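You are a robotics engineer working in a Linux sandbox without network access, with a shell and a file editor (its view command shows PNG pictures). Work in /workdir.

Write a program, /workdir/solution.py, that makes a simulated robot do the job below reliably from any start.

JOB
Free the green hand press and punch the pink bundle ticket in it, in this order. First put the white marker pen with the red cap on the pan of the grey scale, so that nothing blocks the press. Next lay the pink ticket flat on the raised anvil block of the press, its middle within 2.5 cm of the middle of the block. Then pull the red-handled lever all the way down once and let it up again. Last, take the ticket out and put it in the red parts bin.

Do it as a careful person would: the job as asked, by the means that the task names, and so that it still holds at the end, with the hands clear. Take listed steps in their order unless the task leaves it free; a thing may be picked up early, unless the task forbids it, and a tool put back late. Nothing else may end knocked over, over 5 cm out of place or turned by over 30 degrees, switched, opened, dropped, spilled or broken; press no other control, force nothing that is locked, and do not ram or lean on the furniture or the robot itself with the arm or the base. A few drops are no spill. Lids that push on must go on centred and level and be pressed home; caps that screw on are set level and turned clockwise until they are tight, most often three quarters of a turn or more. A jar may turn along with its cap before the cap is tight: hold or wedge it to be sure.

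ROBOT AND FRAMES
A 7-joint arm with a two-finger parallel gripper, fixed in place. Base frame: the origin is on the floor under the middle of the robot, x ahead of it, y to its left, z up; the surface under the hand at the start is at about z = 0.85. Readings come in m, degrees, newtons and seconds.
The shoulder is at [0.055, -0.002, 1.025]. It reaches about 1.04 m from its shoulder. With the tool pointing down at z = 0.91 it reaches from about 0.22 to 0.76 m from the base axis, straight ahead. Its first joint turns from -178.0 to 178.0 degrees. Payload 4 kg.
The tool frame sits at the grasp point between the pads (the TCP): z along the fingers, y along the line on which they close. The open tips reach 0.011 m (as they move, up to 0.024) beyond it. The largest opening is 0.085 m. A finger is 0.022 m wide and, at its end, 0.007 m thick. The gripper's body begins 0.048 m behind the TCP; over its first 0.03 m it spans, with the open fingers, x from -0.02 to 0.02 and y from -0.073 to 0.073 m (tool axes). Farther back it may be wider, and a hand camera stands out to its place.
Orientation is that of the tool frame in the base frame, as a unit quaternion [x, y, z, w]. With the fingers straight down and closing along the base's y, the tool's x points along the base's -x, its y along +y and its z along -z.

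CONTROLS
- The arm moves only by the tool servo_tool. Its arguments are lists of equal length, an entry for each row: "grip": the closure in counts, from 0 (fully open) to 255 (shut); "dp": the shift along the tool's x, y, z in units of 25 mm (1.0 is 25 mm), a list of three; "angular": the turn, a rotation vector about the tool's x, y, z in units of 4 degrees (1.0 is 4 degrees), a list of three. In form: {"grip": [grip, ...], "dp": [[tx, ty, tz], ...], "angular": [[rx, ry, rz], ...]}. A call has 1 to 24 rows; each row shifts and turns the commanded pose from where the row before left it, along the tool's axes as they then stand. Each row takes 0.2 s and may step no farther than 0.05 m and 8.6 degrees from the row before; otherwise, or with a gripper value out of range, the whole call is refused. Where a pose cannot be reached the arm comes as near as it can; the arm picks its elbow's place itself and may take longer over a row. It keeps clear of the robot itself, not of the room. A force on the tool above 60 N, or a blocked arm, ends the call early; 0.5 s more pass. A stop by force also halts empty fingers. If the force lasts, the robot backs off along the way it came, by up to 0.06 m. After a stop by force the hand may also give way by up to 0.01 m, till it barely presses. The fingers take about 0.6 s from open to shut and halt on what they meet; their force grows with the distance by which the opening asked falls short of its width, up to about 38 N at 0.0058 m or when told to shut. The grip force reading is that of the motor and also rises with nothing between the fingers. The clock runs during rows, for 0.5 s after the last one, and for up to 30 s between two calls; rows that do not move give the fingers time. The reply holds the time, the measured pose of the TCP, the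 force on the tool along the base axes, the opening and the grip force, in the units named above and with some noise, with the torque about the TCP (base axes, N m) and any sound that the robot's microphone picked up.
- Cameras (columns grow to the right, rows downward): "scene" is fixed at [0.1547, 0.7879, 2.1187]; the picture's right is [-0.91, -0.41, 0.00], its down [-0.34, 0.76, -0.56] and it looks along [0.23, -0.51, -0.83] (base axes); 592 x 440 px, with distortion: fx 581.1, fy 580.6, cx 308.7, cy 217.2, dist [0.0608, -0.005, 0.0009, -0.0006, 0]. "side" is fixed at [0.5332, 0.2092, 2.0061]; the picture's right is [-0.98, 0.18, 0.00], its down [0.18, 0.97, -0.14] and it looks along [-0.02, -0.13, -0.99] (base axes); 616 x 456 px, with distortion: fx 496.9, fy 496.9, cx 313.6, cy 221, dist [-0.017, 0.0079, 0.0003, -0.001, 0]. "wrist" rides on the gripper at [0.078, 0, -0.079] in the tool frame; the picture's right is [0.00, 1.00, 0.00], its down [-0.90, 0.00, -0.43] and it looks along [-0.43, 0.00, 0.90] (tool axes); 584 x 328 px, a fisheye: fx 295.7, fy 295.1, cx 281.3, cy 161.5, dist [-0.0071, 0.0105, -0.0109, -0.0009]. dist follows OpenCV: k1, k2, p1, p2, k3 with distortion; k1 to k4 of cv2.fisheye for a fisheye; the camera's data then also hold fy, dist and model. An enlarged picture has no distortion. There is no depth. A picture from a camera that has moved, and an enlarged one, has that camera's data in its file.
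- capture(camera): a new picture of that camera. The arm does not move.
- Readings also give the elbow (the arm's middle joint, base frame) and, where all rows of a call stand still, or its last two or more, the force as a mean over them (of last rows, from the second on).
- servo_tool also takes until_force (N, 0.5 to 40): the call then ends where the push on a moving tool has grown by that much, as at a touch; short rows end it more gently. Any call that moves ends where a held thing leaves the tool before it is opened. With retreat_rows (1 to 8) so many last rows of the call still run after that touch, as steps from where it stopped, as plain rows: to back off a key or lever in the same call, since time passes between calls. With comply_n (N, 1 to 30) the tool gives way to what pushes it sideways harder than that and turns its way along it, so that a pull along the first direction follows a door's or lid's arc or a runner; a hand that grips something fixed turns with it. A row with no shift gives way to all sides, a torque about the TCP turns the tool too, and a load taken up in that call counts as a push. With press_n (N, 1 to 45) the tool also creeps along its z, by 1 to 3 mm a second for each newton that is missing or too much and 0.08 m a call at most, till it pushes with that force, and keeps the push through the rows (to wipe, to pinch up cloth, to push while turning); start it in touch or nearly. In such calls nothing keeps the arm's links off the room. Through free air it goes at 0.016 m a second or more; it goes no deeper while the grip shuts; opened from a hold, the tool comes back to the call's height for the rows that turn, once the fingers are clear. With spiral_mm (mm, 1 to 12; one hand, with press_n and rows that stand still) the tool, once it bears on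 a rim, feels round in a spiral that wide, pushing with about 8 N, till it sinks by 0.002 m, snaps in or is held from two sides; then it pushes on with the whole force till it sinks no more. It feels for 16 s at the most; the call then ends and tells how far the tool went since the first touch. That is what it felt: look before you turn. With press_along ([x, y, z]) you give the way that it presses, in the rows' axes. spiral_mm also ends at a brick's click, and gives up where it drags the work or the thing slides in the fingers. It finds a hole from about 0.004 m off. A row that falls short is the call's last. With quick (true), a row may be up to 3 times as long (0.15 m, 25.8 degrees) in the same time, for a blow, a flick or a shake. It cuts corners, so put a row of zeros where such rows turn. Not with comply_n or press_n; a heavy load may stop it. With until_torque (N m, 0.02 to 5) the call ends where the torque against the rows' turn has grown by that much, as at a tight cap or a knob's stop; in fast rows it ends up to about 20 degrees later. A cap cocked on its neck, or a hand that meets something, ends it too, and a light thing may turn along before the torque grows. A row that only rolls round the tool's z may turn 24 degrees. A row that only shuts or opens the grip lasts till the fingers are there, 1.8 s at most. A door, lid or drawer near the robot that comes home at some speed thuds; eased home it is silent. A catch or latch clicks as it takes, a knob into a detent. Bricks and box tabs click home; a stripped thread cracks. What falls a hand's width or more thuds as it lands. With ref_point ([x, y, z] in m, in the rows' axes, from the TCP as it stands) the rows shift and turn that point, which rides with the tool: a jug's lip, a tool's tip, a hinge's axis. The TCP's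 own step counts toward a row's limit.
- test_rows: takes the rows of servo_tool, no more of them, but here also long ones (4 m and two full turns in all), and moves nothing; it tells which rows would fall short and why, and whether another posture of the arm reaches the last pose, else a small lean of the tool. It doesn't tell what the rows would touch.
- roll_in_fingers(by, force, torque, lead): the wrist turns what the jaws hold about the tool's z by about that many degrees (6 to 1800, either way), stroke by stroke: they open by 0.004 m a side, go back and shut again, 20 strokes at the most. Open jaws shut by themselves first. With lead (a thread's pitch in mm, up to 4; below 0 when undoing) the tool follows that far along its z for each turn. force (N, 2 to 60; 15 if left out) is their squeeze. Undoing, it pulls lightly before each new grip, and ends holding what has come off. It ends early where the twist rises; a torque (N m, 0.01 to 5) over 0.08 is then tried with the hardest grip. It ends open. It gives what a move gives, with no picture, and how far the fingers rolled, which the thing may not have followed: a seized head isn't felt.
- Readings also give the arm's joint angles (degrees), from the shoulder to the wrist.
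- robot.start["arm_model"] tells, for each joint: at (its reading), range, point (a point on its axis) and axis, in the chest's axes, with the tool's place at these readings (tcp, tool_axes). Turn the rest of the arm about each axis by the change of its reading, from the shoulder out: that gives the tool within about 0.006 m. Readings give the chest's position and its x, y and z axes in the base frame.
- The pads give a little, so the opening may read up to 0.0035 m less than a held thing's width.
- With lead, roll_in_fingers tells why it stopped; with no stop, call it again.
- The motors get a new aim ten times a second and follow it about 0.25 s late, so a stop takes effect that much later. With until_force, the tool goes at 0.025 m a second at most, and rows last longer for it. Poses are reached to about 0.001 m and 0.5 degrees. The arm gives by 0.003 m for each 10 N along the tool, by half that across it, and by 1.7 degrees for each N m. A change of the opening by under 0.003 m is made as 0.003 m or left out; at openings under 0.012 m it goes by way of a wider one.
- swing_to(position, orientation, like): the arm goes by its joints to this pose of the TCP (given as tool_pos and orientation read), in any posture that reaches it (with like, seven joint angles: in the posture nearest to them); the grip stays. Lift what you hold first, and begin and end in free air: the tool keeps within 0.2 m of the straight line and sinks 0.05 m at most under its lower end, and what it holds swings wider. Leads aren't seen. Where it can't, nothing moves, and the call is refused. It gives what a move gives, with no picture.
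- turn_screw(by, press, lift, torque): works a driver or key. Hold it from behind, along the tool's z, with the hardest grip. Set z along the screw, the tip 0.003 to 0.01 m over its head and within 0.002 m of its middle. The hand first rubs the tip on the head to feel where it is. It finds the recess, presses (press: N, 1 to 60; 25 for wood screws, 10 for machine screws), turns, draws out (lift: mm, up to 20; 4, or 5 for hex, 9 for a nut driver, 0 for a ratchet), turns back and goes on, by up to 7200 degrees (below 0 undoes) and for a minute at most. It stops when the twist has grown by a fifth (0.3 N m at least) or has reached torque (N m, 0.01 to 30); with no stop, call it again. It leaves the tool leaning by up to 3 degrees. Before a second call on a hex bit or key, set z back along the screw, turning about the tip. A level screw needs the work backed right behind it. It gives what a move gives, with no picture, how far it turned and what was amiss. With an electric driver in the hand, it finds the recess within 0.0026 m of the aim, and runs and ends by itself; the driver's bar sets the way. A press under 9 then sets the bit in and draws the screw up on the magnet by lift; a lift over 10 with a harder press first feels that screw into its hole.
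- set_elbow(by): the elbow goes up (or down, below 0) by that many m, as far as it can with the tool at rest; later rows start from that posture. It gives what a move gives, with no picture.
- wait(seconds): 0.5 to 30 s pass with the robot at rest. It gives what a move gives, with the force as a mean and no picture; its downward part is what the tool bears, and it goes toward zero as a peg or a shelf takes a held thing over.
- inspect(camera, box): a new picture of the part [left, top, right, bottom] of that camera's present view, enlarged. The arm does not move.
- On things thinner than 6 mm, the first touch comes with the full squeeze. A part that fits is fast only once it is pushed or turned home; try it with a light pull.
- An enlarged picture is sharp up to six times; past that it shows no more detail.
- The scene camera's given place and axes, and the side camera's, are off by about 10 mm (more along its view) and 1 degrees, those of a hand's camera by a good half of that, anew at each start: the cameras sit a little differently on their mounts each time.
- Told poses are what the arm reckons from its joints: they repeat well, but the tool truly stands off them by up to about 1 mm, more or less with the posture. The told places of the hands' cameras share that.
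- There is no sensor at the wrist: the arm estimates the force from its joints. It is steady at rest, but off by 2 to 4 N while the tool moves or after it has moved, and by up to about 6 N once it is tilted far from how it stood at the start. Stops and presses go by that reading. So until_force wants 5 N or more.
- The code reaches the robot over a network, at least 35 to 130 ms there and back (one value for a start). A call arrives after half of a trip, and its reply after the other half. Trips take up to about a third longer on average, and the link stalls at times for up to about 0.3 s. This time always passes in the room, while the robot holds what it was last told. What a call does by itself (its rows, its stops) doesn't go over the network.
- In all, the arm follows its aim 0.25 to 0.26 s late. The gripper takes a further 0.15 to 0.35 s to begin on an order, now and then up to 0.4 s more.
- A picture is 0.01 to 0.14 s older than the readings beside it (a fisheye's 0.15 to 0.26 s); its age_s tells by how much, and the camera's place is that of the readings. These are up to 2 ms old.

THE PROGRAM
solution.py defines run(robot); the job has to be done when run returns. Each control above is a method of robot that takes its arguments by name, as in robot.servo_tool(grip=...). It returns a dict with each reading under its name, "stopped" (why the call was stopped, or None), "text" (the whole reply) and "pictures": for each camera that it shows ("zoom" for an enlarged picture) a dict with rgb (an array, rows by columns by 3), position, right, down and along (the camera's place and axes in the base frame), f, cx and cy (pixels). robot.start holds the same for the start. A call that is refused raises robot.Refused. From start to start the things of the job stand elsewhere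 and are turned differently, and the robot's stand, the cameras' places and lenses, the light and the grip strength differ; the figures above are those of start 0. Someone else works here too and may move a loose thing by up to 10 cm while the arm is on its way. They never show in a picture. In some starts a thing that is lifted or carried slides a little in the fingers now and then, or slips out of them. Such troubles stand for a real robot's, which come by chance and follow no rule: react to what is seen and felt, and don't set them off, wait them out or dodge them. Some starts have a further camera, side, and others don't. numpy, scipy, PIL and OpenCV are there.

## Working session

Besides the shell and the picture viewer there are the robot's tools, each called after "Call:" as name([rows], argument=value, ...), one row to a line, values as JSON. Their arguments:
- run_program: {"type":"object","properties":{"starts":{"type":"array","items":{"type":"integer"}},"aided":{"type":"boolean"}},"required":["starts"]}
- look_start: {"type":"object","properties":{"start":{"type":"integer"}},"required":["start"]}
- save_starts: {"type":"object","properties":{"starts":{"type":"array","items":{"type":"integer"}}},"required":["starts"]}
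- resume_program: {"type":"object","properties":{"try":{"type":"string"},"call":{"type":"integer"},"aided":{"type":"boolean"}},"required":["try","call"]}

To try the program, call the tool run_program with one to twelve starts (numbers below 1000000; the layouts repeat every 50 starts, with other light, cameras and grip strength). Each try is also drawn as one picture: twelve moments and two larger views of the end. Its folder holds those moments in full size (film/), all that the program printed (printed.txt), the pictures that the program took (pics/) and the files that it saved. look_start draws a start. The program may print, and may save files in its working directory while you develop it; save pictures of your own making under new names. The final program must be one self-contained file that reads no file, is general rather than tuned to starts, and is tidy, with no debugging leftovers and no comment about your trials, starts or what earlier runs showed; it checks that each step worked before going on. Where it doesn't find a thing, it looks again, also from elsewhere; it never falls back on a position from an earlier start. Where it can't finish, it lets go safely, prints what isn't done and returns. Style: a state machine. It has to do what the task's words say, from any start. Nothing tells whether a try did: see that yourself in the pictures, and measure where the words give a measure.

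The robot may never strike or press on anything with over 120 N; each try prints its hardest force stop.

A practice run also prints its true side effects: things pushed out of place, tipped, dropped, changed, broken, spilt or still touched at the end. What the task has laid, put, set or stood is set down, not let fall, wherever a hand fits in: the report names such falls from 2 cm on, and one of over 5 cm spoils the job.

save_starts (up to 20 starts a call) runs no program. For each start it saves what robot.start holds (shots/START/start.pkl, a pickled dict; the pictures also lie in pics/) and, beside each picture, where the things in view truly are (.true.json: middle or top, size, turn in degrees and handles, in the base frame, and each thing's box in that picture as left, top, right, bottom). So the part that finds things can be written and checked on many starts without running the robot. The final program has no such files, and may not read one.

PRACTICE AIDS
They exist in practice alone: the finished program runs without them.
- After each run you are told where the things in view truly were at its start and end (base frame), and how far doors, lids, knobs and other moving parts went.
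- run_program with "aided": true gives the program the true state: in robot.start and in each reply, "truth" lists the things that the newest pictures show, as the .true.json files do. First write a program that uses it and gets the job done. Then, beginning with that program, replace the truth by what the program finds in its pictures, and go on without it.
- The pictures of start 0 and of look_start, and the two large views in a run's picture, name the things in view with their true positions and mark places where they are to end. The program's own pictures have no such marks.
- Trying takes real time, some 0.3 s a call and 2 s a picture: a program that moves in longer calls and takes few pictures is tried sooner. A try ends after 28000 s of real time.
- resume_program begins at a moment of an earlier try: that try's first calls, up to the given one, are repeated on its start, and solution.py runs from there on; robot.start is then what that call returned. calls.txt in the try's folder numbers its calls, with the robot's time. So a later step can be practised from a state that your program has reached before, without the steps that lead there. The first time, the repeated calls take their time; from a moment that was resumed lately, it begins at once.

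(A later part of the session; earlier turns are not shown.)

```bash
cd /workdir && cat src/10_base.py src/20_arm.py
```

```text
"""Frees the hand press, punches the bundle ticket in it and puts the ticket in the bin.

Poses are 4x4 matrices in the robot's base frame, lengths are in metres and angles in degrees.
The press frame has its origin on the bench under the die, x toward the back of the press,
y to its left and z up.
"""
from collections import Counter, namedtuple
from contextlib import suppress
from enum import Enum, auto
from itertools import product

import cv2
import numpy as np
from scipy import ndimage
from scipy.spatial import ConvexHull
from scipy.spatial.transform import Rotation

BENCH_Z, LOW_CLUTTER, TALL_CLUTTER = 0.85, 0.06, 0.21
FULL_OPENING = 0.085
X, Y, Z = np.eye(3)

# Shapes of the things, each in its own frame; a block is (lowest corner, highest corner).
PRESS_BASE = (-0.095, -0.05, 0.0), (0.095, 0.05, 0.016)
PRESS_ANVIL = (-0.051, -0.045, 0.0), (0.019, 0.045, 0.040)
PRESS_CHEEKS = [((0.022, y - 0.006, 0.0), (0.078, y + 0.006, 0.096)) for y in (-0.021, 0.021)]
PRESS_BOLTS = [((-0.084, y - 0.007, 0.0), (-0.07, y + 0.007, 0.026)) for y in (-0.038, 0.038)]
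ANVIL_TOP = PRESS_ANVIL[1][2]
ANVIL_MIDDLE = np.mean(PRESS_ANVIL, axis=0)[:2]

LEVER_PIVOT = np.array([0.045, 0.0, 0.075])
LEVER_REST, LEVER_TRAVEL, LEVER_LENGTH, LEVER_GRIP = 67.6, 55.0, 0.28, 0.245

PEN_HALF, PEN_RADIUS = 0.0675, 0.009
PEN_CAP, PEN_BODY, PEN_PLUG = (((a, -0.008, 0.0), (b, 0.008, 0.0)) for a, b in (
    (-PEN_HALF, -0.022), (-0.018, 0.058), (0.06, PEN_HALF)))

TICKET_HALF, TICKET_THICKNESS = np.array([0.038, 0.0635]), 0.002
TICKET_BLOCK = (*-TICKET_HALF, -TICKET_THICKNESS / 2), (*TICKET_HALF, TICKET_THICKNESS / 2)

SCALE_TOP = (-0.1075, -0.0825, 0.009), (0.1075, 0.0825, 0.018)
SCALE_DISPLAY = (-0.1, -0.03, 0.0), (-0.072, 0.03, 0.018)
SCALE_KEY = (-0.096, -0.065, 0.0), (-0.076, -0.045, 0.03)
PAN_MIDDLE, PAN_HALF = np.array([0.018, 0.0, 0.018]), 0.07

BIN_HALF, BIN_HEIGHT, BIN_FRONT, BIN_FLOOR = np.array([0.1175, 0.075]), 0.125, 0.073, 0.004
BIN_BOTTOM, BIN_BLOCK = (((*-BIN_HALF, 0.0), (*BIN_HALF, z)) for z in (BIN_FLOOR, BIN_HEIGHT))


class Trouble(Exception):
    """A step did not work out."""


# ---------------------------------------------------------------- geometry

def unit(vector):
    vector = np.asarray(vector, float)
    return vector / np.maximum(np.linalg.norm(vector, axis=-1, keepdims=True), 1e-12)


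def shift(*offset):
    matrix = np.eye(4)
    matrix[:3, 3] = np.ravel(offset)
    return matrix


def turn(axis, degrees):
    matrix = np.eye(4)
    matrix[:3, :3] = Rotation.from_rotvec(np.multiply(axis, degrees), degrees=True).as_matrix()
    return matrix


def frame(position, z, x):
    """The pose at `position` with this z axis and an x axis as near to `x` as can be."""
    z = unit(z)
    x = unit(x - z * np.dot(x, z))
    matrix = shift(position)
    matrix[:3, :3] = np.column_stack([x, np.cross(z, x), z])
    return matrix


def level(x, y, yaw, z=BENCH_Z):
    return shift(x, y, z) @ turn(Z, yaw)


def yaw_of(pose):
    return np.degrees(np.arctan2(pose[1, 0], pose[0, 0]))


def tilt_of(pose):
    return np.degrees(np.arccos(np.clip(pose[2, 2], -1, 1)))


def wrap(angle, period=180.0):
    return (angle + period / 2) % period - period / 2


def inv(pose):
    return np.linalg.inv(pose)


def carry(pose, points):
    return np.asarray(points, float) @ np.swapaxes(pose[..., :3, :3], -1, -2) + (
        pose[:3, 3] if pose.ndim == 2 else pose[..., None, :3, 3])


def gap(a, b):
    """Distance and angle between two poses."""
    angle = Rotation.from_matrix(a[:3, :3].T @ b[:3, :3]).magnitude()
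    return np.linalg.norm(a[:3, 3] - b[:3, 3]), np.degrees(angle)


def blend(a, b, share):
    spin = Rotation.from_matrix(a[:3, :3].T @ b[:3, :3]).as_rotvec(degrees=True)
    pose = a @ turn(spin, share)
    pose[:3, 3] += share * (b[:3, 3] - a[:3, 3])
    return pose


def subdivide(poses, step, degrees):
    """Poses along the given ones, the first left out, none too far from the one before."""
    fine = []
    for a, b in zip(poses, poses[1:]):
        distance, angle = gap(a, b)
        count = max(1, int(np.ceil(max(distance / step, angle / degrees))))
        fine += [blend(a, b, (i + 1) / count) for i in range(count)]
    return fine


def lever_pose(pulled):
    """Frame of the lever in the press frame: origin on the pivot, x along the lever."""
    return shift(LEVER_PIVOT) @ turn(Y, LEVER_REST - pulled - 180)


# ---------------------------------------------------------------- the arm and the room round it

def fingertip(opening):
    """How far the fingertips reach beyond the TCP."""
    return np.sqrt(0.057 ** 2 - (opening / 2 - 0.005) ** 2) - 0.0325


def finger_balls(opening):
    """Balls (x, y, z, radius in the tool frame) that cover the two fingers."""
    bend = np.radians(46 * (1 - opening / FULL_OPENING))
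    knuckle = np.array([0.0216 + 0.0315 * np.cos(bend) + 0.0038 * np.sin(bend),
                        0.0315 * np.sin(bend) - 0.0038 * np.cos(bend) - 0.0836])
    tip, half = fingertip(opening), opening / 2
    joint = np.array([half + 0.016, tip - 0.046])
    balls = [(x, half + 0.004, tip - 0.004, 0.004) for x in (-0.007, 0.007)]
    balls += [(x, half + 0.005, tip - 0.02, 0.005) for x in (-0.007, 0.007)]
    balls += [(0, *place, 0.018) for place in (joint, knuckle, (joint + knuckle) / 2)]
    return np.vstack([balls, np.multiply(balls, (1, -1, 1, 1))])


WRIST_BALLS = np.array([
    (0, 0, -0.085, 0.04), (0, 0, -0.125, 0.04), (0, 0, -0.17, 0.045), (0, 0, -0.22, 0.046),
    (0, 0, -0.27, 0.05), (0, 0, -0.31, 0.06), (0.084, 0, -0.091, 0.022), (0.06, 0, -0.115, 0.012),
    (0.066, -0.025, -0.158, 0.024), (0.066, 0.025, -0.158, 0.024), (-0.052, 0, -0.125, 0.03)])


def hand_balls(opening):
    return np.vstack([finger_balls(opening), WRIST_BALLS])


class Room:
    """What the robot has to keep off: blocks, and what a distance function tells of."""

    def __init__(self, blocks, others=lambda points: np.inf):
        self.blocks = [(inv(pose @ shift(np.mean(block, axis=0))), np.ptp(block, axis=0) / 2)
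                       for pose, block in blocks]
        self.others = others

    def clearance(self, centres, radii):
        """Least free distance of each set of balls."""
        least = np.min(self.others(centres) - radii, axis=-1)
        for into, half in self.blocks:
            beyond = np.abs(carry(into, centres)) - half
            distance = (np.linalg.norm(np.maximum(beyond, 0), axis=-1)
                        + np.minimum(beyond.max(axis=-1), 0))
            least = np.minimum(least, (distance - radii).min(axis=-1))
        return least

    def hand_clearance(self, tools, balls):
        return self.clearance(carry(np.asarray(tools), balls[:, :3]), balls[:, 3])


class Kinematics:
    """The arm's chain; every method takes many postures at once."""

    def __init__(self, start):
        model, chest = start["arm_model"], shift(start["chest position"])
        chest[:3, :3] = np.transpose(start["chest axes"])
        self.zero, self.limits = np.array(model["at"]), np.array(model["range"])
        self.points = carry(chest, model["point"])
        self.axes = unit(model["axis"] @ chest[:3, :3].T)
        self.tool = chest @ frame(model["tcp"], model["tool_axes"][2], model["tool_axes"][0])

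    def forward(self, joints):
        """Tool poses, and a point on and the direction of each joint's axis."""
        angles = np.radians(joints - self.zero)
        link = np.tile(np.eye(4), (len(joints), 1, 1))
        points, axes = [], []
        for angle, point, axis in zip(angles.T, self.points, self.axes):
            points.append(link[:, :3, :3] @ point + link[:, :3, 3])
            axes.append(link[:, :3, :3] @ axis)
            step = np.tile(np.eye(4), (len(joints), 1, 1))
            step[:, :3, :3] = Rotation.from_rotvec(np.outer(angle, axis)).as_matrix()
            step[:, :3, 3] = point - step[:, :3, :3] @ point
            link = link @ step
        return link @ self.tool, np.stack(points, 1), np.stack(axes, 1)

    def solve(self, goals, joints, rounds, centring=0.0):
        """Postures near `joints` that reach the goals, and by how much each one misses."""
        middle, half = self.limits.mean(axis=1), np.ptp(self.limits, axis=1) / 2
        for left in range(rounds, 0, -1):
            tools, points, axes = self.forward(joints)
            spin = Rotation.from_matrix(goals[:, :3, :3] @ tools[:, :3, :3].swapaxes(1, 2))
            error = np.hstack([goals[:, :3, 3] - tools[:, :3, 3], 0.3 * spin.as_rotvec()])
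            slopes = np.dstack([np.cross(axes, tools[:, None, :3, 3] - points), 0.3 * axes])
            jacobian = slopes.swapaxes(1, 2)
            inverse = slopes @ np.linalg.inv(jacobian @ slopes + 2e-4 * np.eye(6))
            wish = -centring * (left > 6) * ((joints - middle) / half)[..., None] ** 5
            change = (wish + inverse @ (error[..., None] - jacobian @ wish))[..., 0]
            change *= 0.4 / np.maximum(0.4, np.abs(change).max(axis=1, keepdims=True))
            joints = np.clip(joints + np.degrees(change), *self.limits.T)
        return joints, np.linalg.norm(error, axis=1)

    def margin(self, joints):
        return np.minimum(joints - self.limits[:, 0], self.limits[:, 1] - joints).min(axis=-1)

    def clearance(self, joints, room, balls=None):
        """Free distance of the upper arm and forearm, and of the hand if its balls are given."""
        tools, points, _ = self.forward(joints)
        shares = np.linspace(0.25, 1, 4)[:, None]
        links = [points[:, None, a] + shares * (points[:, None, b] - points[:, None, a])
                 for a, b in ((1, 3), (3, 5))]
        least = room.clearance(np.hstack(links), 0.06)
        return least if balls is None else np.minimum(least, room.hand_clearance(tools, balls))


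class Unreachable(Trouble):
    """The arm cannot get there."""


class Arm:
    """Moves the hand: short ways in rows, long ways by swings along a checked route."""

    def __init__(self, robot):
        self.robot = robot
        self.chain = Kinematics(robot.start)
        self.shoulder = self.chain.points[1]
        self.random = np.random.default_rng(0)
        self.reading = robot.start
        self.aim = self.pose
        self.opening = min(self.width, FULL_OPENING)
        self.load = None

    @property
    def pose(self):
        pose = shift(self.reading["tool_pos"])
        pose[:3, :3] = Rotation.from_quat(self.reading["orientation"]).as_matrix()
        return pose

    @property
    def joints(self):
        return np.array(self.reading["joint angles"], float)

    @property
    def force(self):
        return np.array(self.reading["wrist_force"], float)

    @property
    def width(self):
        return self.reading["grip_width"]

    def balls(self):
        hand = hand_balls(np.clip(self.width, 0, FULL_OPENING))
        return hand if self.load is None else np.vstack([hand, self.load])

    def _servo(self, poses, openings, **options):
        """Sends one row for each pose; tells whether the rows were cut short."""
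        counts = [round(255 * max(0, 1 - opening / FULL_OPENING)) for opening in openings]
        for first in range(0, len(poses), 24):
            part = poses[first:first + 24]
            steps = [inv(a) @ b for a, b in zip([self.aim] + part, part)]
            self.reading = self.robot.servo_tool(
                grip=counts[first:first + 24],
                dp=[(s[:3, 3] / 0.025).tolist() for s in steps],
                angular=[(Rotation.from_matrix(s[:3, :3]).as_rotvec(degrees=True) / 4).tolist()
                         for s in steps], **options)
            self.aim = self.pose if self.reading["stopped"] else part[-1]
            if self.reading["stopped"]:
                self._mind_load()
                return True
        return False

    def _mind_load(self):
        if self.load is not None and "left the tool" in (self.reading["stopped"] or ""):
            self.load = None
            raise Trouble("what the hand held slipped out of the fingers")

    def follow(self, poses, step=0.03, degrees=7.0, settle=0, **options):
        """Goes along the poses in rows; tells whether something stopped it."""
        rows = [self.aim] * settle + subdivide([self.aim, *poses], step, degrees)
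        return self._servo(rows, [self.opening] * len(rows), **options)

    def move(self, pose, step=0.03, slack=0.004):
        """Goes straight through free air, and makes sure that it gets there."""
        for _ in range(3):
            stopped = self.follow([pose], step)
            distance, angle = gap(self.pose, pose)
            if not stopped and distance < 0.0015 and angle < 1:
                return
            self.aim = self.pose
            if np.linalg.norm(self.force) > 25:
                break
        if distance > slack or angle > 500 * slack:
            raise Trouble("the hand did not get where it was sent")

    def touch(self, pose, force=5.0):
        """Creeps toward the pose; tells whether it met something."""
        return self.follow([pose], step=0.003, until_force=force)

    def grip(self, opening, rows=2):
        """Sets the opening, evenly over that many rows."""
        openings = np.linspace(self.opening, opening, rows + 1)[1:] if rows > 2 else [opening] * 2
        self.opening = opening
        self._servo([self.aim] * len(openings), list(openings))

    def choose(self, routines, room, balls, preferences=0.0, enough=0.02):
        """Picks the best of several hand paths (lists of poses); gives its index and first posture.

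        A path is good if the hand and arm stay clear, and the joints off their limits.
        """
        paths = [np.array([r[0]] + subdivide(r, 0.03, 10)) for r in routines]
        free = np.array([room.hand_clearance(path, balls).min() for path in paths])
        merit = 3 * np.minimum(free, enough) / enough + preferences
        best = [i for i in np.argsort(-merit)[:24] if free[i] > -0.003]
        if not best:
            raise Unreachable("there is no room for the hand")
        seeds = max(20, 300 // len(best))
        owner = np.repeat(best, seeds)
        goals = np.array([paths[i][0] for i in owner])
        joints = self.random.uniform((-30, 10, -50, 50, -130, -90, -150),
                                     (30, 70, 50, 120, 130, 110, 150), (len(owner), 7))
        wrists = carry(goals, [(0, 0, -0.31)])[:, 0]
        joints[:, 0] += np.degrees(np.arctan2(wrists[:, 1], wrists[:, 0]))
        joints[::seeds] = self.joints
        first, miss = self.chain.solve(goals, joints, 32, centring=0.4)
        joints, margin, clear = first, np.inf, np.inf
        for share in np.linspace(0, 1, 9):
            goals = np.array([paths[i][round(share * (len(paths[i]) - 1))] for i in owner])
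            joints, error = self.chain.solve(goals, joints, 4)
            miss = np.maximum(miss, error)
            margin = np.minimum(margin, self.chain.margin(joints))
            clear = np.minimum(clear, self.chain.clearance(joints, room))
        score = (merit[owner] + 2 * np.sqrt(np.minimum(margin, 25) / 25)
                 + 2 * np.minimum(clear, 0.05) / 0.05
                 - np.abs(first - self.joints).max(axis=1) / 250
                 - np.abs(first[:, 2]) / 150 - np.abs(first[:, 4]) / 250)
        score[(miss > 0.001) | (margin < 3) | (clear < 0)] = -np.inf
        pick = np.argmax(score)
        if np.isinf(score[pick]):
            raise Unreachable("the arm does not reach there")
        return owner[pick], first[pick]

    def _route(self, goal, room):
        """Postures to swing through so that the arm keeps clear on its way to `goal`."""
        start, balls = self.joints, self.balls()
        ends = self.chain.clearance(np.array([start, goal]), room, balls) - 0.003

        def passable(a, b, need_a, need_b):
            shares = np.linspace(0, 1, 25)
            ways = a[:, None] + shares[:, None] * (b - a)[:, None]
            turned = shares * np.abs(b - a).max(axis=1, keepdims=True)
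            need = np.minimum(need_a + 0.0007 * turned, need_b + 0.0007 * turned[:, ::-1])
            free = self.chain.clearance(ways.reshape(-1, 7), room, balls).reshape(need.shape)
            return (free >= np.minimum(need, 0.045)).all(axis=1)

        if passable(start[None], goal[None], *ends)[0]:
            return [goal]
        for spread in (0, 12, 20, 30, 45):
            vias = start + self.random.uniform(0, 1, (400, 1)) * (goal - start)
            if spread:
                vias += self.random.normal(0, spread, vias.shape)
                vias[:, 1] -= spread / 2
            else:
                raised = self.chain.forward(vias)[0]
                raised[:, :3, 3] += self.random.uniform((-0.1, -0.1, 0), (0.1, 0.1, 0.2), (400, 3))
                vias = self.chain.solve(raised, vias, 5)[0]
            vias = vias[(self.chain.margin(vias) > 10)
                        & (self.chain.clearance(vias, room, balls) > 0.06)]
            detour = np.linalg.norm(vias - start, axis=1) + np.linalg.norm(vias - goal, axis=1)
            vias = vias[np.argsort(detour)[:120]]
            if not len(vias):
                continue
            outward = passable(np.tile(start, (len(vias), 1)), vias, ends[0], 1)
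            onward = passable(vias, np.tile(goal, (len(vias), 1)), 1, ends[1])
            if (outward & onward).any():
                return [vias[outward & onward][0], goal]
            pairs = np.array([(a, b) for a in vias[outward][:8] for b in vias[onward][:8]])
            if len(pairs):
                linked = pairs[passable(pairs[:, 0], pairs[:, 1], 1, 1)]
                if len(linked):
                    return [*linked[0], goal]
        raise Unreachable("there is no clear way there")

    def travel(self, goal, room):
        """Swings to a posture. Where the arm refuses, rows take it a bit of the way."""
        for _ in range(6):
            for via in self._route(goal, room):
                if not self._swing_toward(via):
                    count = int(np.abs(via - self.joints).max() // 5) + 2
                    way = np.linspace(self.joints, via, count)[1:6]
                    if self.follow(list(self.chain.forward(way)[0])):
                        raise Trouble("the arm was stopped: " + self.reading["stopped"])
                    break
            distance, angle = gap(self.pose, self.chain.forward(goal[None])[0][0])
            if distance < 0.012 and angle < 3:
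                return
        raise Unreachable("the arm would not swing there")

    def _swing_toward(self, goal):
        """Goes straight on in the joints, by swings of a length that the arm accepts."""
        start, done = self.joints, 0.0
        piece = 1 / (np.abs(goal - start).max() // 50 + 1)
        while done < 0.999:
            shares = dict.fromkeys(min(done + size * piece, 1) for size in (1, 0.7, 1.4, 0.4, 0.2))
            done = next((s for s in shares if self._swing(start + s * (goal - start))), None)
            if done is None:
                return False
        return True

    def _swing(self, joints):
        pose = self.chain.forward(joints[None])[0][0]
        try:
            self.reading = self.robot.swing_to(
                position=pose[:3, 3].tolist(), like=joints.tolist(),
                orientation=Rotation.from_matrix(pose[:3, :3]).as_quat().tolist())
        except self.robot.Refused:
            return False
        self.aim = self.pose
        self._mind_load()
        if self.reading["stopped"]:
            raise Trouble("the arm was stopped: " + self.reading["stopped"])
        return True
```

```bash
cd /workdir && cat src/30_sight.py src/40_slide.py
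```

```text
# ---------------------------------------------------------------- pictures

def ramp(value, no, yes):
    """Runs from -1 at `no` to 1 at `yes`."""
    return np.clip(2 * (value - no) / (yes - no) - 1, -1, 1)


def all_of(*scores):
    return np.minimum.reduce(scores)


class Picture:
    """A picture as colour scores (1 for yes, -1 for no, NaN where hidden), with its camera."""

    def __init__(self, data, camera, casts, hiding_balls=()):
        """`casts` gathers the camera's colour cast, as the bench's wood shows it each time."""
        self.camera = camera
        self.fisheye = data.get("model") == "fisheye"
        self.focal = np.array([data["f"], data.get("fy", data["f"])])
        self.centre = np.array([data["cx"], data["cy"]])
        self.distortion = np.array(data.get("dist", np.zeros(5)))
        rgb = cv2.GaussianBlur(np.float32(data["rgb"]), (0, 0), 0.7)
        logs = np.log(rgb + 8)
        blue = logs[..., 2] - logs[..., 1]
        warm = logs[..., 0] - logs[..., 1] + 0.42 * blue  # on wood, alike in shade and glare
        lit = (np.abs(warm - 0.1) < 0.15) & (rgb[..., 0] > 60)
        yellowest = np.percentile(blue[lit], 3) if lit.mean() > 0.2 else 0
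        if yellowest < -0.2:
            sample = warm[lit & (blue < yellowest + 0.08)]
            casts.append((np.median(sample) - 0.085, 0.8 * (yellowest + 0.38)))
        cast = np.float32(np.median(casts or [(0, 0)], axis=0))
        burnt = rgb[..., 0] > 248
        burnt_wood = np.clip(-10 * blue, 0, 1)
        warm, blue = warm - cast[0], blue - cast[1]
        wood = all_of(ramp(np.abs(warm - 0.085), 0.11, 0.03), ramp(blue, 0.06, -0.04))
        pink = all_of(ramp(warm, 0.0, 0.08), ramp(blue - 0.2 * np.minimum(warm, 0.3), -0.07, 0.07))
        self.scores = {
            "green": all_of(ramp(warm, 0.02, -0.18), ramp(blue, 0.14, 0.02)),
            "grey": all_of(ramp(np.abs(warm + 0.02), 0.1, 0.02), ramp(blue, -0.2, -0.05)),
            "red": all_of(ramp(warm, 0.15, 0.55), ramp(blue, 0.14, 0.04)),
            "pink": np.maximum(pink, 0.6 * ramp(rgb[..., ::2].min(axis=2), 225, 250) - 0.4),
            "wood": np.where(burnt & (warm < 0.085), burnt_wood, wood)}
        hidden = np.uint8(rgb.max(axis=2) < 5)
        for *centre, radius in hiding_balls:
            size = self.focal[0] * (radius + 0.004) / np.linalg.norm(centre - camera[:3, 3])
            pixel = self.project(np.array(centre))
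            if np.abs(pixel).max() < 2000:
                cv2.circle(hidden, np.round(pixel).astype(int).tolist(), int(1.1 * size), 1, -1)
        for score in self.scores.values():
            score[hidden > 0] = np.nan

    def project(self, points, camera=None):
        x, y, z = np.moveaxis(carry(inv(self.camera if camera is None else camera), points), -1, 0)
        k = self.distortion
        if self.fisheye:
            radius = np.hypot(x, y) + 1e-9
            angle = np.arctan2(radius, z)
            bend = np.polyval([*k[::-1], 1], np.minimum(angle, 1.3) ** 2)
            plane = np.stack([x, y], -1) * (angle * bend / radius)[..., None]
        else:
            x, y = x / np.maximum(z, 1e-3), y / np.maximum(z, 1e-3)
            square = np.minimum(x * x + y * y, 1)
            bend = np.polyval([k[4], k[1], k[0], 1], square) + 2 * (k[2] * y + k[3] * x)
            plane = np.stack([x * bend + k[3] * square, y * bend + k[2] * square], -1)
        return plane * self.focal + self.centre

    def sample(self, colour, pixels):
        """The colour's score at a two-dimensional array of pixels."""
        return cv2.remap(self.scores[colour], np.float32(np.clip(pixels, -9, 9999)), None,
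                         cv2.INTER_LINEAR, borderValue=np.nan)


# ---------------------------------------------------------------- finding things by their shapes

def corners(block, rounding=0.0):
    """Corner points of a block whose upright edges may be rounded."""
    low, high = np.array(block)
    arc = np.radians(np.linspace(0, 90, 5 if rounding else 1))
    inset = rounding * (1 - np.column_stack([np.cos(arc), np.sin(arc)]))
    ring = np.vstack([(low + high)[:2] / 2 + sign * ((high - low)[:2] / 2 - inset)
                      for sign in product((-1, 1), (-1, 1))])
    return np.array([(*point, z) for point in ring for z in (low[2], high[2])])


def pebble(block, radius):
    """Points at the corners of a block all of whose edges are rounded."""
    low, high = np.array(block)
    ball = unit([d for d in product((-1, 0, 1), repeat=3) if any(d)])
    return (corners((low + radius, high - radius))[:, None] + radius * ball).reshape(-1, 3)


def rod(block, radius):
    """Points round the two ends of a cylinder that is as long in x as the block."""
    return np.array([(x, radius * np.cos(a), radius * np.sin(a))
                     for x, *_ in block for a in np.radians(range(0, 360, 20))])


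def patch(block, margin=0.0):
    """Points spread over a block's top or, with a margin, over a band that wide round it."""
    (x0, y0, _), (x1, y1, z) = block
    x, y = np.meshgrid(np.arange(x0 - margin + 0.001, x1 + margin, 0.002),
                       np.arange(y0 - margin + 0.001, y1 + margin, 0.002))
    keep = ((x0 < x) & (x < x1) & (y0 < y) & (y < y1)) != (margin > 0)
    return np.column_stack([x[keep], y[keep], np.full(keep.sum(), z)])


# How far x, y, z and the turns about them may be off a first guess.
LEVEL = 0.03, 0.03, 0, 0, 0, 10
ANY_WAY = 0.03, 0.03, 0.02, 15, 15, 10
MOUNT_PLAY = 0.004, 0.004, 0.008, 0.45, 0.45, 0.45

# The shares are those of the outline that can show, and of that part which lies on an edge.
Fit = namedtuple("Fit", "pose shown matched correction")


class Shape:
    """How a thing looks: the convex parts that have its colour, and coloured level patches.

    A patch is (colour, weight, points); a weight under zero means that the colour is absent.
    The patches look alike after a turn by `period`. The thing is sought in each of its `rests`:
    these are poses over a spot on the bench, each with the least score that its patches need.
    """

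    def __init__(self, name, colour, parts, patches, cell, least_match, period=360,
                 rests=((np.eye(4), 0.3),), freedom=LEVEL):
        self.name, self.colour, self.parts, self.patches = name, colour, parts, patches
        self.cell, self.least_match, self.period = cell, least_match, period
        self.rests, self.freedom = rests, freedom

    def find(self, pictures, around, radius):
        """The fit of the thing within `radius` of a point, or None if it is not there."""
        fits = []
        for rest, least_score in self.rests:
            spot, score = self.search(pictures, around, radius, rest)
            if score > least_score:
                fits += [self.fit(pictures, spot @ turn(Z, yaw) @ rest, self.freedom, 4 * self.cell)
                         for yaw in range(0, 360, self.period)]
            if any(fit.matched > 0.9 and self.convinces(fit) for fit in fits):
                break
        return max(filter(self.convinces, fits), key=lambda fit: fit.matched, default=None)

    def lying(self, pictures, pose, tilt, height):
        """The pose fitted anew as level, if it is within that tilt and height of a level rest."""
        for rest, _ in self.rests:
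            guess = level(*pose[:2, 3], yaw_of(pose)) @ rest
            if tilt_of(rest) < 1 and tilt_of(pose) < tilt and gap(guess, pose)[0] < height:
                return self.fit(pictures, guess, LEVEL).pose
        return None

    def convinces(self, fit):
        return fit.shown > 0.3 and fit.matched > self.least_match

    def search(self, pictures, around, radius, rest):
        """The level pose on the bench near a point that suits the patches best, and its score."""
        pad = int(max(np.hypot(*points.T[:2]).max() for *_, points in self.patches) / self.cell) + 2
        reach = int(radius / self.cell) + pad
        cells = np.moveaxis(np.indices((2 * reach + 1,) * 2) - reach, 0, -1)
        grid = (*around[:2], BENCH_Z) + self.cell * np.dstack([cells, 0 * cells[..., 0]])
        layers = []
        for colour, _, points in self.patches:
            height = carry(rest, points)[:, 2].mean()
            seen = [p.sample(colour, p.project(grid + height * Z)) for p in pictures]
            layers.append(np.nansum(seen, axis=0) / len(pictures))
        within = np.hypot(*cells.T) <= reach - pad
        edges = (np.arange(-pad, pad + 2) - 0.5) * self.cell
        pose, score = None, -np.inf
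        for yaw in np.arange(0, self.period, 7.5):
            total = 0
            for layer, (_, weight, points) in zip(layers, self.patches):
                turned = carry(turn(Z, yaw) @ rest, points)
                kernel = np.histogram2d(*turned.T[:2], [edges, edges])[0]
                total += cv2.filter2D(layer, -1, kernel * weight / len(points))
            total = np.where(within, total, -np.inf)
            if total.max() > score:
                place = grid[np.unravel_index(total.argmax(), total.shape)]
                pose, score = shift(place) @ turn(Z, yaw), total.max()
        return pose, score

    def outline(self, pose, eye):
        """Points of the silhouette as seen from above, and its direction at each of them."""
        def flatten(points):
            rays = carry(pose, points) - eye
            return rays[:, :2] / np.maximum(-rays[:, 2:], 0.01)

        hulls = [ConvexHull(flatten(part)) for part in self.parts]
        points, directions = [], []
        for part, hull in zip(self.parts, hulls):
            ring = part[hull.vertices]
            for a, b in zip(ring, np.roll(ring, -1, axis=0)):
                count = max(1, round(np.linalg.norm(b - a) / self.cell))
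                points.append(a + np.outer(np.arange(count) + 0.5, b - a) / count)
                directions.append(np.tile(unit(b - a), (count, 1)))
        points, directions = np.vstack(points), np.vstack(directions)
        flat = np.column_stack([flatten(points), np.ones(len(points))])
        outer = np.all([(flat @ hull.equations.T).max(axis=1) > -1e-6 for hull in hulls], axis=0)
        return points[outer], directions[outer]

    def edges(self, picture, camera, pose, reach):
        """Pairs points of the outline with colour edges up to `reach` metres beside them.

        Gives the points, the outline's normals, where the edges are, and how many of how many
        points can show.
        """
        points, directions = self.outline(pose, camera[:3, 3])
        pixels = picture.project(carry(pose, points), camera)
        tangents = picture.project(carry(pose, points + 1e-4 * directions), camera) - pixels
        normals = unit(tangents[:, ::-1] * (-1, 1))
        span = max(3.0, reach * picture.focal[0] / np.linalg.norm(pose[:3, 3] - camera[:3, 3]))
        steps = np.arange(-span - 2, span + 2.1, 0.25)
        profiles = picture.sample(self.colour, pixels[:, None] + steps[:, None] * normals[:, None])
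        drops = -10 * ndimage.gaussian_filter1d(profiles, 4, axis=1, order=1, truncate=2.5)
        shown = np.isfinite(drops[:, len(steps) // 2])
        drops = np.nan_to_num(drops)
        best = np.argmax(drops * (1 - 0.3 * (steps / span) ** 2), axis=1)
        found = shown & (drops[np.arange(len(best)), best] > 0.5) & (np.abs(steps[best]) < span)
        targets = pixels + steps[best, None] * normals
        return points[found], normals[found], targets[found], shown.sum(), len(points)

    def fit(self, pictures, guess, freedom, reach=0.015, camera_freedom=np.zeros(6)):
        """Moves the guess till its outline lies on the pictures' edges.

        With a camera freedom the pictures' cameras are corrected too, all alike. Blur makes a
        coloured area look a little larger or smaller; that swell is fitted as well.
        """
        spread = np.array([*freedom, *camera_freedom, 1.0])
        free = spread > 0

        def unpack(scaled):
            values = np.zeros(len(spread))
            values[free] = scaled * spread[free]
            moved = shift(values[:3]) @ guess @ turn(values[3:6], 1)
            return moved, shift(values[6:9]) @ turn(values[9:12], 1), values[12]

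        def misses(scaled, pairings):
            pose, correction, swell = unpack(scaled)
            return np.concatenate([
                np.sum((picture.project(carry(pose, points), picture.camera @ correction)
                        - targets) * normals, axis=1) + swell
                for picture, (points, normals, targets, *_) in zip(pictures, pairings)])

        scaled = np.zeros(free.sum())
        for share, tolerance in ((1, 3), (0.6, 2), (0.3, 1), (0.15, 0.7), (0.15, 0.7)):
            pose, correction, _ = unpack(scaled)
            pairings = [self.edges(p, p.camera @ correction, pose, share * reach) for p in pictures]
            for _ in range(3):
                now = misses(scaled, pairings)
                slopes = np.column_stack([(misses(scaled + 1e-3 * step, pairings) - now) / 1e-3
                                          for step in np.eye(len(scaled))])
                weighted = slopes.T / (tolerance ** 2 + now ** 2) / 4
                scaled -= np.linalg.solve(weighted @ slopes + np.eye(len(scaled)),
                                          weighted @ now + scaled)
        pose, correction, _ = unpack(scaled)
        shown, total = np.sum([pairing[3:] for pairing in pairings], axis=0)
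        matched = np.sum(np.abs(misses(scaled, pairings)) < 1.5)
        return Fit(pose, shown / total, matched / max(shown, 1), correction)


def bin_walls():
    """The bin's side walls, back wall and low front wall."""
    (x, y), z, t = BIN_HALF, BIN_HEIGHT, BIN_FLOOR
    return [((-x, -y, 0), (x, t - y, z)), ((-x, y - t, 0), (x, y, z)),
            ((-x, -y, 0), (t - x, y, z)), ((x - t, -y, 0), (x, y, BIN_FRONT))]


ON_BENCH, ON_ANVIL = (shift((z + TICKET_THICKNESS / 2) * Z) for z in (0, ANVIL_TOP))
LEANING = [shift(half * np.sin(np.radians(tilt)) * Z) @ turn(axis, tilt)
           for half, axis in zip(TICKET_HALF, (Y, X)) for tilt in (30, 55)]
WEDGED = shift((ANVIL_TOP + 0.017) * Z) @ turn(Y, -13)
PRESS = Shape(
    "press", "green", [pebble(block, 0.004) for block in (PRESS_BASE, PRESS_ANVIL, *PRESS_CHEEKS)],
    [("green", 1, patch(PRESS_BASE)), ("green", -0.5, patch(PRESS_BASE, 0.015))],
    cell=0.005, least_match=0.45, period=180)
SCALE = Shape(
    "scale", "grey", [corners(SCALE_TOP, 0.0135)],
    [("grey", 0.6, patch(SCALE_TOP)), ("grey", -0.6, patch(SCALE_TOP, 0.015)),
     ("green", 0.3, patch(SCALE_DISPLAY))],
    cell=0.006, least_match=0.6)
BIN = Shape(
    "bin", "red", [corners(block) for block in (BIN_BOTTOM, *bin_walls())],
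    [("red", 0.4, patch(BIN_BOTTOM)), ("red", 0.8, patch(BIN_BLOCK)),
     ("red", -0.2, patch(BIN_BLOCK, 0.02))],
    cell=0.008, least_match=0.6, period=180)
TICKET = Shape(
    "ticket", "pink", [corners(TICKET_BLOCK)],
    [("pink", 1, patch(TICKET_BLOCK)), ("pink", -0.5, patch(TICKET_BLOCK, 0.012))],
    cell=0.004, least_match=0.5, period=180, freedom=ANY_WAY,
    rests=[(ON_BENCH, 0.4), (ON_ANVIL, 0.4), *((rest, 0.75) for rest in LEANING)])
PEN = Shape(
    "pen", "red", [rod(PEN_CAP, 0.009), rod(PEN_PLUG, 0.008)],
    [("red", 0.4, patch(PEN_CAP)), ("grey", 0.4, patch(PEN_BODY)), ("red", 0.3, patch(PEN_PLUG)),
     ("red", -0.2, patch(PEN_CAP, 0.008)), ("red", -0.2, patch(PEN_PLUG, 0.008))],
    cell=0.003, least_match=0.4, freedom=(0.02, 0.02, 0.02, 0, 15, 10),
    rests=[(shift((PAN_MIDDLE[2] + PEN_RADIUS) * Z), 0.3), (shift(PEN_RADIUS * Z), 0.3),
           (WEDGED, 0.3)])


class Eyes:
    """Takes pictures, and keeps what is known of the cameras."""

    def __init__(self, robot, arm):
        self.robot, self.arm = robot, arm
        pictures = robot.start["pictures"]
        self.fixed = sorted(set(pictures) - {"wrist"})
        self.mount = inv(arm.pose) @ self.camera_of(pictures["wrist"])
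        self.correction = np.eye(4)
        self.casts = {name: [] for name in pictures}

    @staticmethod
    def camera_of(data):
        return frame(data["position"], data["along"], data["right"])

    def take(self, name="wrist"):
        data = self.robot.capture(camera=name)["pictures"][name]
        camera, balls = self.camera_of(data), self.arm.balls()
        if name != "wrist":
            return Picture(data, camera, self.casts[name])
        balls = np.delete(balls, np.s_[len(finger_balls(0)):len(hand_balls(0))], axis=0)
        return Picture(data, camera @ self.correction, self.casts[name],
                       np.column_stack([carry(self.arm.pose, balls[:, :3]), balls[:, 3]]))

    def calibrate(self, pictures, press):
        """Fits the press and the way the hand's camera sits to pictures from several sides."""
        fit = PRESS.fit(pictures, press, LEVEL, 0.015, MOUNT_PLAY)
        if not PRESS.convinces(fit):
            raise Trouble("the pictures of the press do not agree")
        self.correction = self.correction @ fit.correction
        for picture in pictures:
            picture.camera = picture.camera @ fit.correction
        return fit.pose


# ---------------------------------------------------------------- the bench top

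class Bench:
    """Map of the bench in the press frame: its edges, and where it is bare."""

    CELL, LOW, HIGH = 0.002, np.array([-0.5, -0.9]), np.array([0.4, 0.35])

    def __init__(self, press, pictures):
        xs, ys = (np.arange(a, b, self.CELL) for a, b in zip(self.LOW, self.HIGH))
        self.cells = np.dstack(np.meshgrid(xs, ys, 0.0, indexing="ij"))
        self.press, self.points = press, carry(press, self.cells)
        self.bare = np.zeros(self.cells.shape[:2])
        wood = np.nansum([self._note(picture) for picture in pictures], axis=0)
        leftward = wood[(-0.28 < xs) & (xs < -0.07)].sum(axis=0) * (ys > 0)
        forward = wood[:, (-0.25 < ys) & (ys < 0.05)].sum(axis=1) * (xs < -0.1)
        self.left = ys[np.cumsum(leftward).argmax()] + self.CELL / 2
        self.front = xs[np.cumsum(forward).argmin()] + self.CELL / 2
        if not (0.06 < self.left < 0.3 and -0.48 < self.front < -0.2):
            raise Trouble("the bench's edges do not show")
        self.free = None
        self.update()

    def _note(self, picture):
        """Lets a picture vote on each cell that neither the ticket nor a tall red thing hides.

        Steep views and new ones count most.
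        """
        pixels = picture.project(self.points)
        wood, grey, pink, red = (picture.sample(colour, pixels)
                                 for colour in ("wood", "grey", "pink", "red"))
        steepness = unit(picture.camera[:3, 3] - self.points)[..., 2]
        weight = np.clip((steepness - 0.55) / 0.45, 0, 1) ** 2
        ticket = (weight > 0) & ndimage.binary_dilation(pink > 0, iterations=2)
        wood[ticket | (red > 0.5) | (weight == 0)] = np.nan
        vote = weight * (wood - 0.3 - np.maximum(grey, 0))
        self.bare = np.where(np.isnan(vote), self.bare + 1e-4 * ticket,
                             (1 - 0.2 * weight) * self.bare + vote)
        return wood

    def update(self, picture=None, ticket=None):
        """Takes in a further picture, and that nothing else stands where the ticket lies."""
        if picture:
            self._note(picture)
        if ticket is not None:
            self.bare[self._under(ticket, TICKET_BLOCK, 0.004)] = 1
        taken = (self.bare <= 0) & (self.inside(self.cells) > 0.008)
        taken = ndimage.binary_opening(taken, iterations=2) | self._under(self.press, PRESS_BASE)
        taken |= ndimage.binary_closing(taken, np.ones((3, 3)), iterations=7)
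        self.free = self.CELL * (ndimage.distance_transform_edt(~taken)
                                 - ndimage.distance_transform_edt(taken) - 1)

    def _under(self, pose, block, margin=0.0):
        beyond = np.abs(carry(inv(pose), self.points) - np.mean(block, axis=0))
        return (beyond < np.ptp(block, axis=0) / 2 + margin)[..., :2].all(axis=-1)

    def heights(self, known):
        """A map of heights: those of the known blocks, and a safe guess for other things."""
        strange = self.free < 0
        for pose, block in known:
            strange &= ~self._under(pose, block, 0.012)
        heights = LOW_CLUTTER * ndimage.binary_dilation(strange, np.ones((5, 5)), iterations=2)
        for pose, block in known:
            heights = np.maximum(heights, block[1][2] * self._under(pose, block, 0.002))
        return heights

    def relief(self, heights):
        """A function that gives the distance of points from what a map of heights shows."""
        layers = [(top, self.CELL * ndimage.distance_transform_edt(heights < top))
                  for top in np.unique(heights[heights > 0])]

        def distance(points):
            points = carry(inv(self.press), points)
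            return np.min([np.hypot(self.read(chart, points), np.maximum(points[..., 2] - top, 0))
                           for top, chart in layers], axis=0)

        return distance

    def read(self, chart, points, order=0):
        """A map's values at points of the press frame."""
        cells = np.moveaxis((points[..., None, :2] - self.LOW) / self.CELL, -1, 0)
        return ndimage.map_coordinates(chart, cells, order=order, mode="nearest")[..., 0]

    def distance(self, points):
        """Distance from the nearest thing that stands on the bench."""
        return self.read(self.free, points, order=1)

    def clearance(self, places):
        """Free distance round the ticket's outline at each place (x, y, yaw)."""
        cos, sin = np.cos(np.radians(places[..., 2])), np.sin(np.radians(places[..., 2]))
        outline = [(x, y) for x in (-1, 1) for y in np.linspace(-1, 1, 13)]
        outline += [(x, y) for y in (-1, 0, 1) for x in np.linspace(-0.75, 0.75, 7)]
        least = np.inf
        for x, y in outline * TICKET_HALF:
            offset = np.stack([cos * x - sin * y, sin * x + cos * y], axis=-1)
            least = np.minimum(least, self.distance(places[..., :2] + offset))
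        return least

    def inside(self, places):
        """Distance inward from the bench's left or front edge."""
        return np.minimum(self.left - places[..., 1], places[..., 0] - self.front)


# ---------------------------------------------------------------- sliding the ticket

# How far from the shoulder the hand reaches the bench, and how near to tall things it fits upright.
UPRIGHT_REACH, LEANING_REACH, BERTH = 0.62, 0.75, 0.115
LEVER_TIP = carry(lever_pose(0), LEVER_LENGTH * X)
TICKET_GYRATION = np.sqrt(np.sum(TICKET_HALF ** 2) / 3)


class SlidePlan:
    """Ways to slide the ticket round obstacles; a place is (x, y, yaw) in the press frame."""

    CELL = np.array([0.005, 0.005, 7.5])
    MOVES = [(x, y, 0) for x in (-1, 0, 1) for y in (-1, 0, 1) if x or y] + [(0, 0, -1), (0, 0, 1)]

    def __init__(self, bench, start, goal, shoulder):
        self.bench, self.goal = bench, np.array(goal)
        low = np.minimum(start, goal)[:2] - 0.16
        high = np.maximum(start, goal)[:2] + 0.16
        below = np.ceil((self.goal[:2] - low) / self.CELL[:2]).astype(int)
        self.origin = self.goal - self.CELL * (*below, 0)
        self.shape = (*np.ceil((high - self.origin[:2]) / self.CELL[:2]).astype(int), 24)
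        places = self.origin + self.CELL * np.moveaxis(np.indices(self.shape), 0, -1)
        self.free = bench.clearance(places)
        reach, berth = (np.linalg.norm(places[..., :2] - point[:2], axis=-1)
                        for point in (shoulder, LEVER_TIP))
        toll = (1 + (0.015 / (np.maximum(self.free, 0) + 0.003)) ** 2
                + 4e4 * np.maximum(-self.free, 0)
                + 300 * ((bench.inside(places) < 0.012) | (reach > LEANING_REACH)))
        toll[[0, -1]] = toll[:, [0, -1]] = np.inf
        leaning = (reach > UPRIGHT_REACH + 0.03) | (berth < BERTH - 0.015)
        self.tolls = {move: toll * (3 + 60 * leaning if move[2] else np.hypot(*move[:2]))
                      for move in self.MOVES}
        cost = np.full(self.shape, np.inf)
        cost[below[0], below[1], 0] = 0
        self.cost = self.spread(cost, self.tolls)

    @staticmethod
    def spread(cost, tolls):
        """Lowers the cost of each place to that of its cheapest way on."""
        before = None
        while not np.array_equal(before, cost):
            before = cost
            for move, toll in tolls.items():
                cost = np.minimum(cost, np.roll(cost, np.negative(move), (0, 1, 2)) + toll)
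        return cost

    def covers(self, place):
        cell = (place - self.origin)[:2] / self.CELL[:2]
        return np.all((cell > 8) & (cell < np.array(self.shape[:2]) - 9))

    def cell_of(self, place):
        return np.round((place - self.origin) / self.CELL).astype(int)

    def cost_at(self, place):
        return self.cost[tuple(self.cell_of(place) % self.shape)]

    def path(self, place, rest=0.0):
        """Places from this one toward the goal, till no more than that cost is left."""
        cell = self.cell_of(place)
        places = [place]
        while self.cost_at(places[-1]) > rest:
            cell = cell + min(self.MOVES, key=lambda move: (
                self.tolls[move][tuple(cell % self.shape)]
                + self.cost[tuple((cell + move) % self.shape)]))
            places.append(self.origin + self.CELL * cell)
        if len(places) == 1:
            places.append(self.origin + self.CELL * cell)
        return np.array(places)

    def next_stop(self, place, rest):
        """The farthest place on the path that one straight, slipping drag can safely aim for."""
        path = self.path(place, rest)
        narrowest = np.minimum.accumulate(self.bench.clearance(path))
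        shares = np.linspace(0.1, 1, 10)
        for index in range(len(path) - 1, 2, -1):
            change = path[index] - place
            distance, angle = np.hypot(*change[:2]), abs(change[2])
            if angle > 24 or distance > (0.05 if angle > 4 else 0.13):
                continue
            free = self.bench.clearance(place + shares[:, None] * change)
            stray = shares * (0.15 * distance + 0.0004 * angle)
            if free.min() > min(narrowest[index], 0.015) - 0.002 and np.all(free > stray - 0.002):
                return path[index]
        return path[min(2, len(path) - 1)]

    def pushes(self, ticket, heights):
        """Pushes on the edge of a ticket that lies on something, which bring it toward the goal.

        Each is (gain, where the fingertips begin, where they end); all is in the press frame.
        """
        bench, place = self.bench, np.array([*ticket[:2, 3], yaw_of(ticket)])
        floors = ndimage.grey_dilation(heights, footprint=np.hypot(*np.ogrid[-7:8, -7:8]) < 7.5)
        sides = [(side, along) for side in (X, -X, Y, -Y) for along in np.linspace(-1, 1, 9)]
        rim = carry(ticket, [(side + along * np.cross(Z, side)) * (*TICKET_HALF, 0)
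                             for side, along in sides])
        outward = unit([ticket[:3, :3] @ side * (1, 1, 0) for side, _ in sides])
        across = np.cross(Z, rim - ticket[:3, 3])
        steppable = np.maximum(bench.read(heights, rim), rim[:, 2]) + 0.004
        shares = np.linspace(0, 1, 12)[:, None]
        toll = np.where((self.free < 0) & np.isfinite(self.cost), 40, np.inf)
        cost = self.spread(self.cost, {move: toll * np.linalg.norm(move) for move in self.MOVES})
        for i, slant, stroke in product(range(len(rim)), (-25, 0, 25), (0.015, 0.03, 0.05, 0.08)):
            heading = turn(Z, slant)[:3, :3] @ -outward[i]
            spin = stroke * across[i] @ heading / (TICKET_GYRATION ** 2 + across[i] @ across[i])
            slide = stroke * heading - spin * across[i]
            after, moves = place + (*slide[:2], np.degrees(spin)), slide + spin * across
            if abs(sides[i][1]) == 1 or abs(spin) > 0.6 or bench.inside(after) < 0.03:
                continue
            start, end = rim[i] + 0.021 * outward[i], rim[i] + (stroke - 0.01) * heading
            floor = bench.read(floors, start + shares * (end - start))
            ahead = bench.read(heights, rim + shares[..., None] * moves)
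            blocked = (np.sum(moves * outward, axis=1) > 0) & (ahead > steppable)
            if floor.max() == floor[0] < max(rim[i, 2], 0) + 0.005 and not blocked.any():
                start[2] = end[2] = max(floor[0] - 0.003, rim[i, 2] - 0.03)
                now, then = (cost[tuple(self.cell_of(p) % self.shape)] for p in (place, after))
                yield now - then, start, end
```

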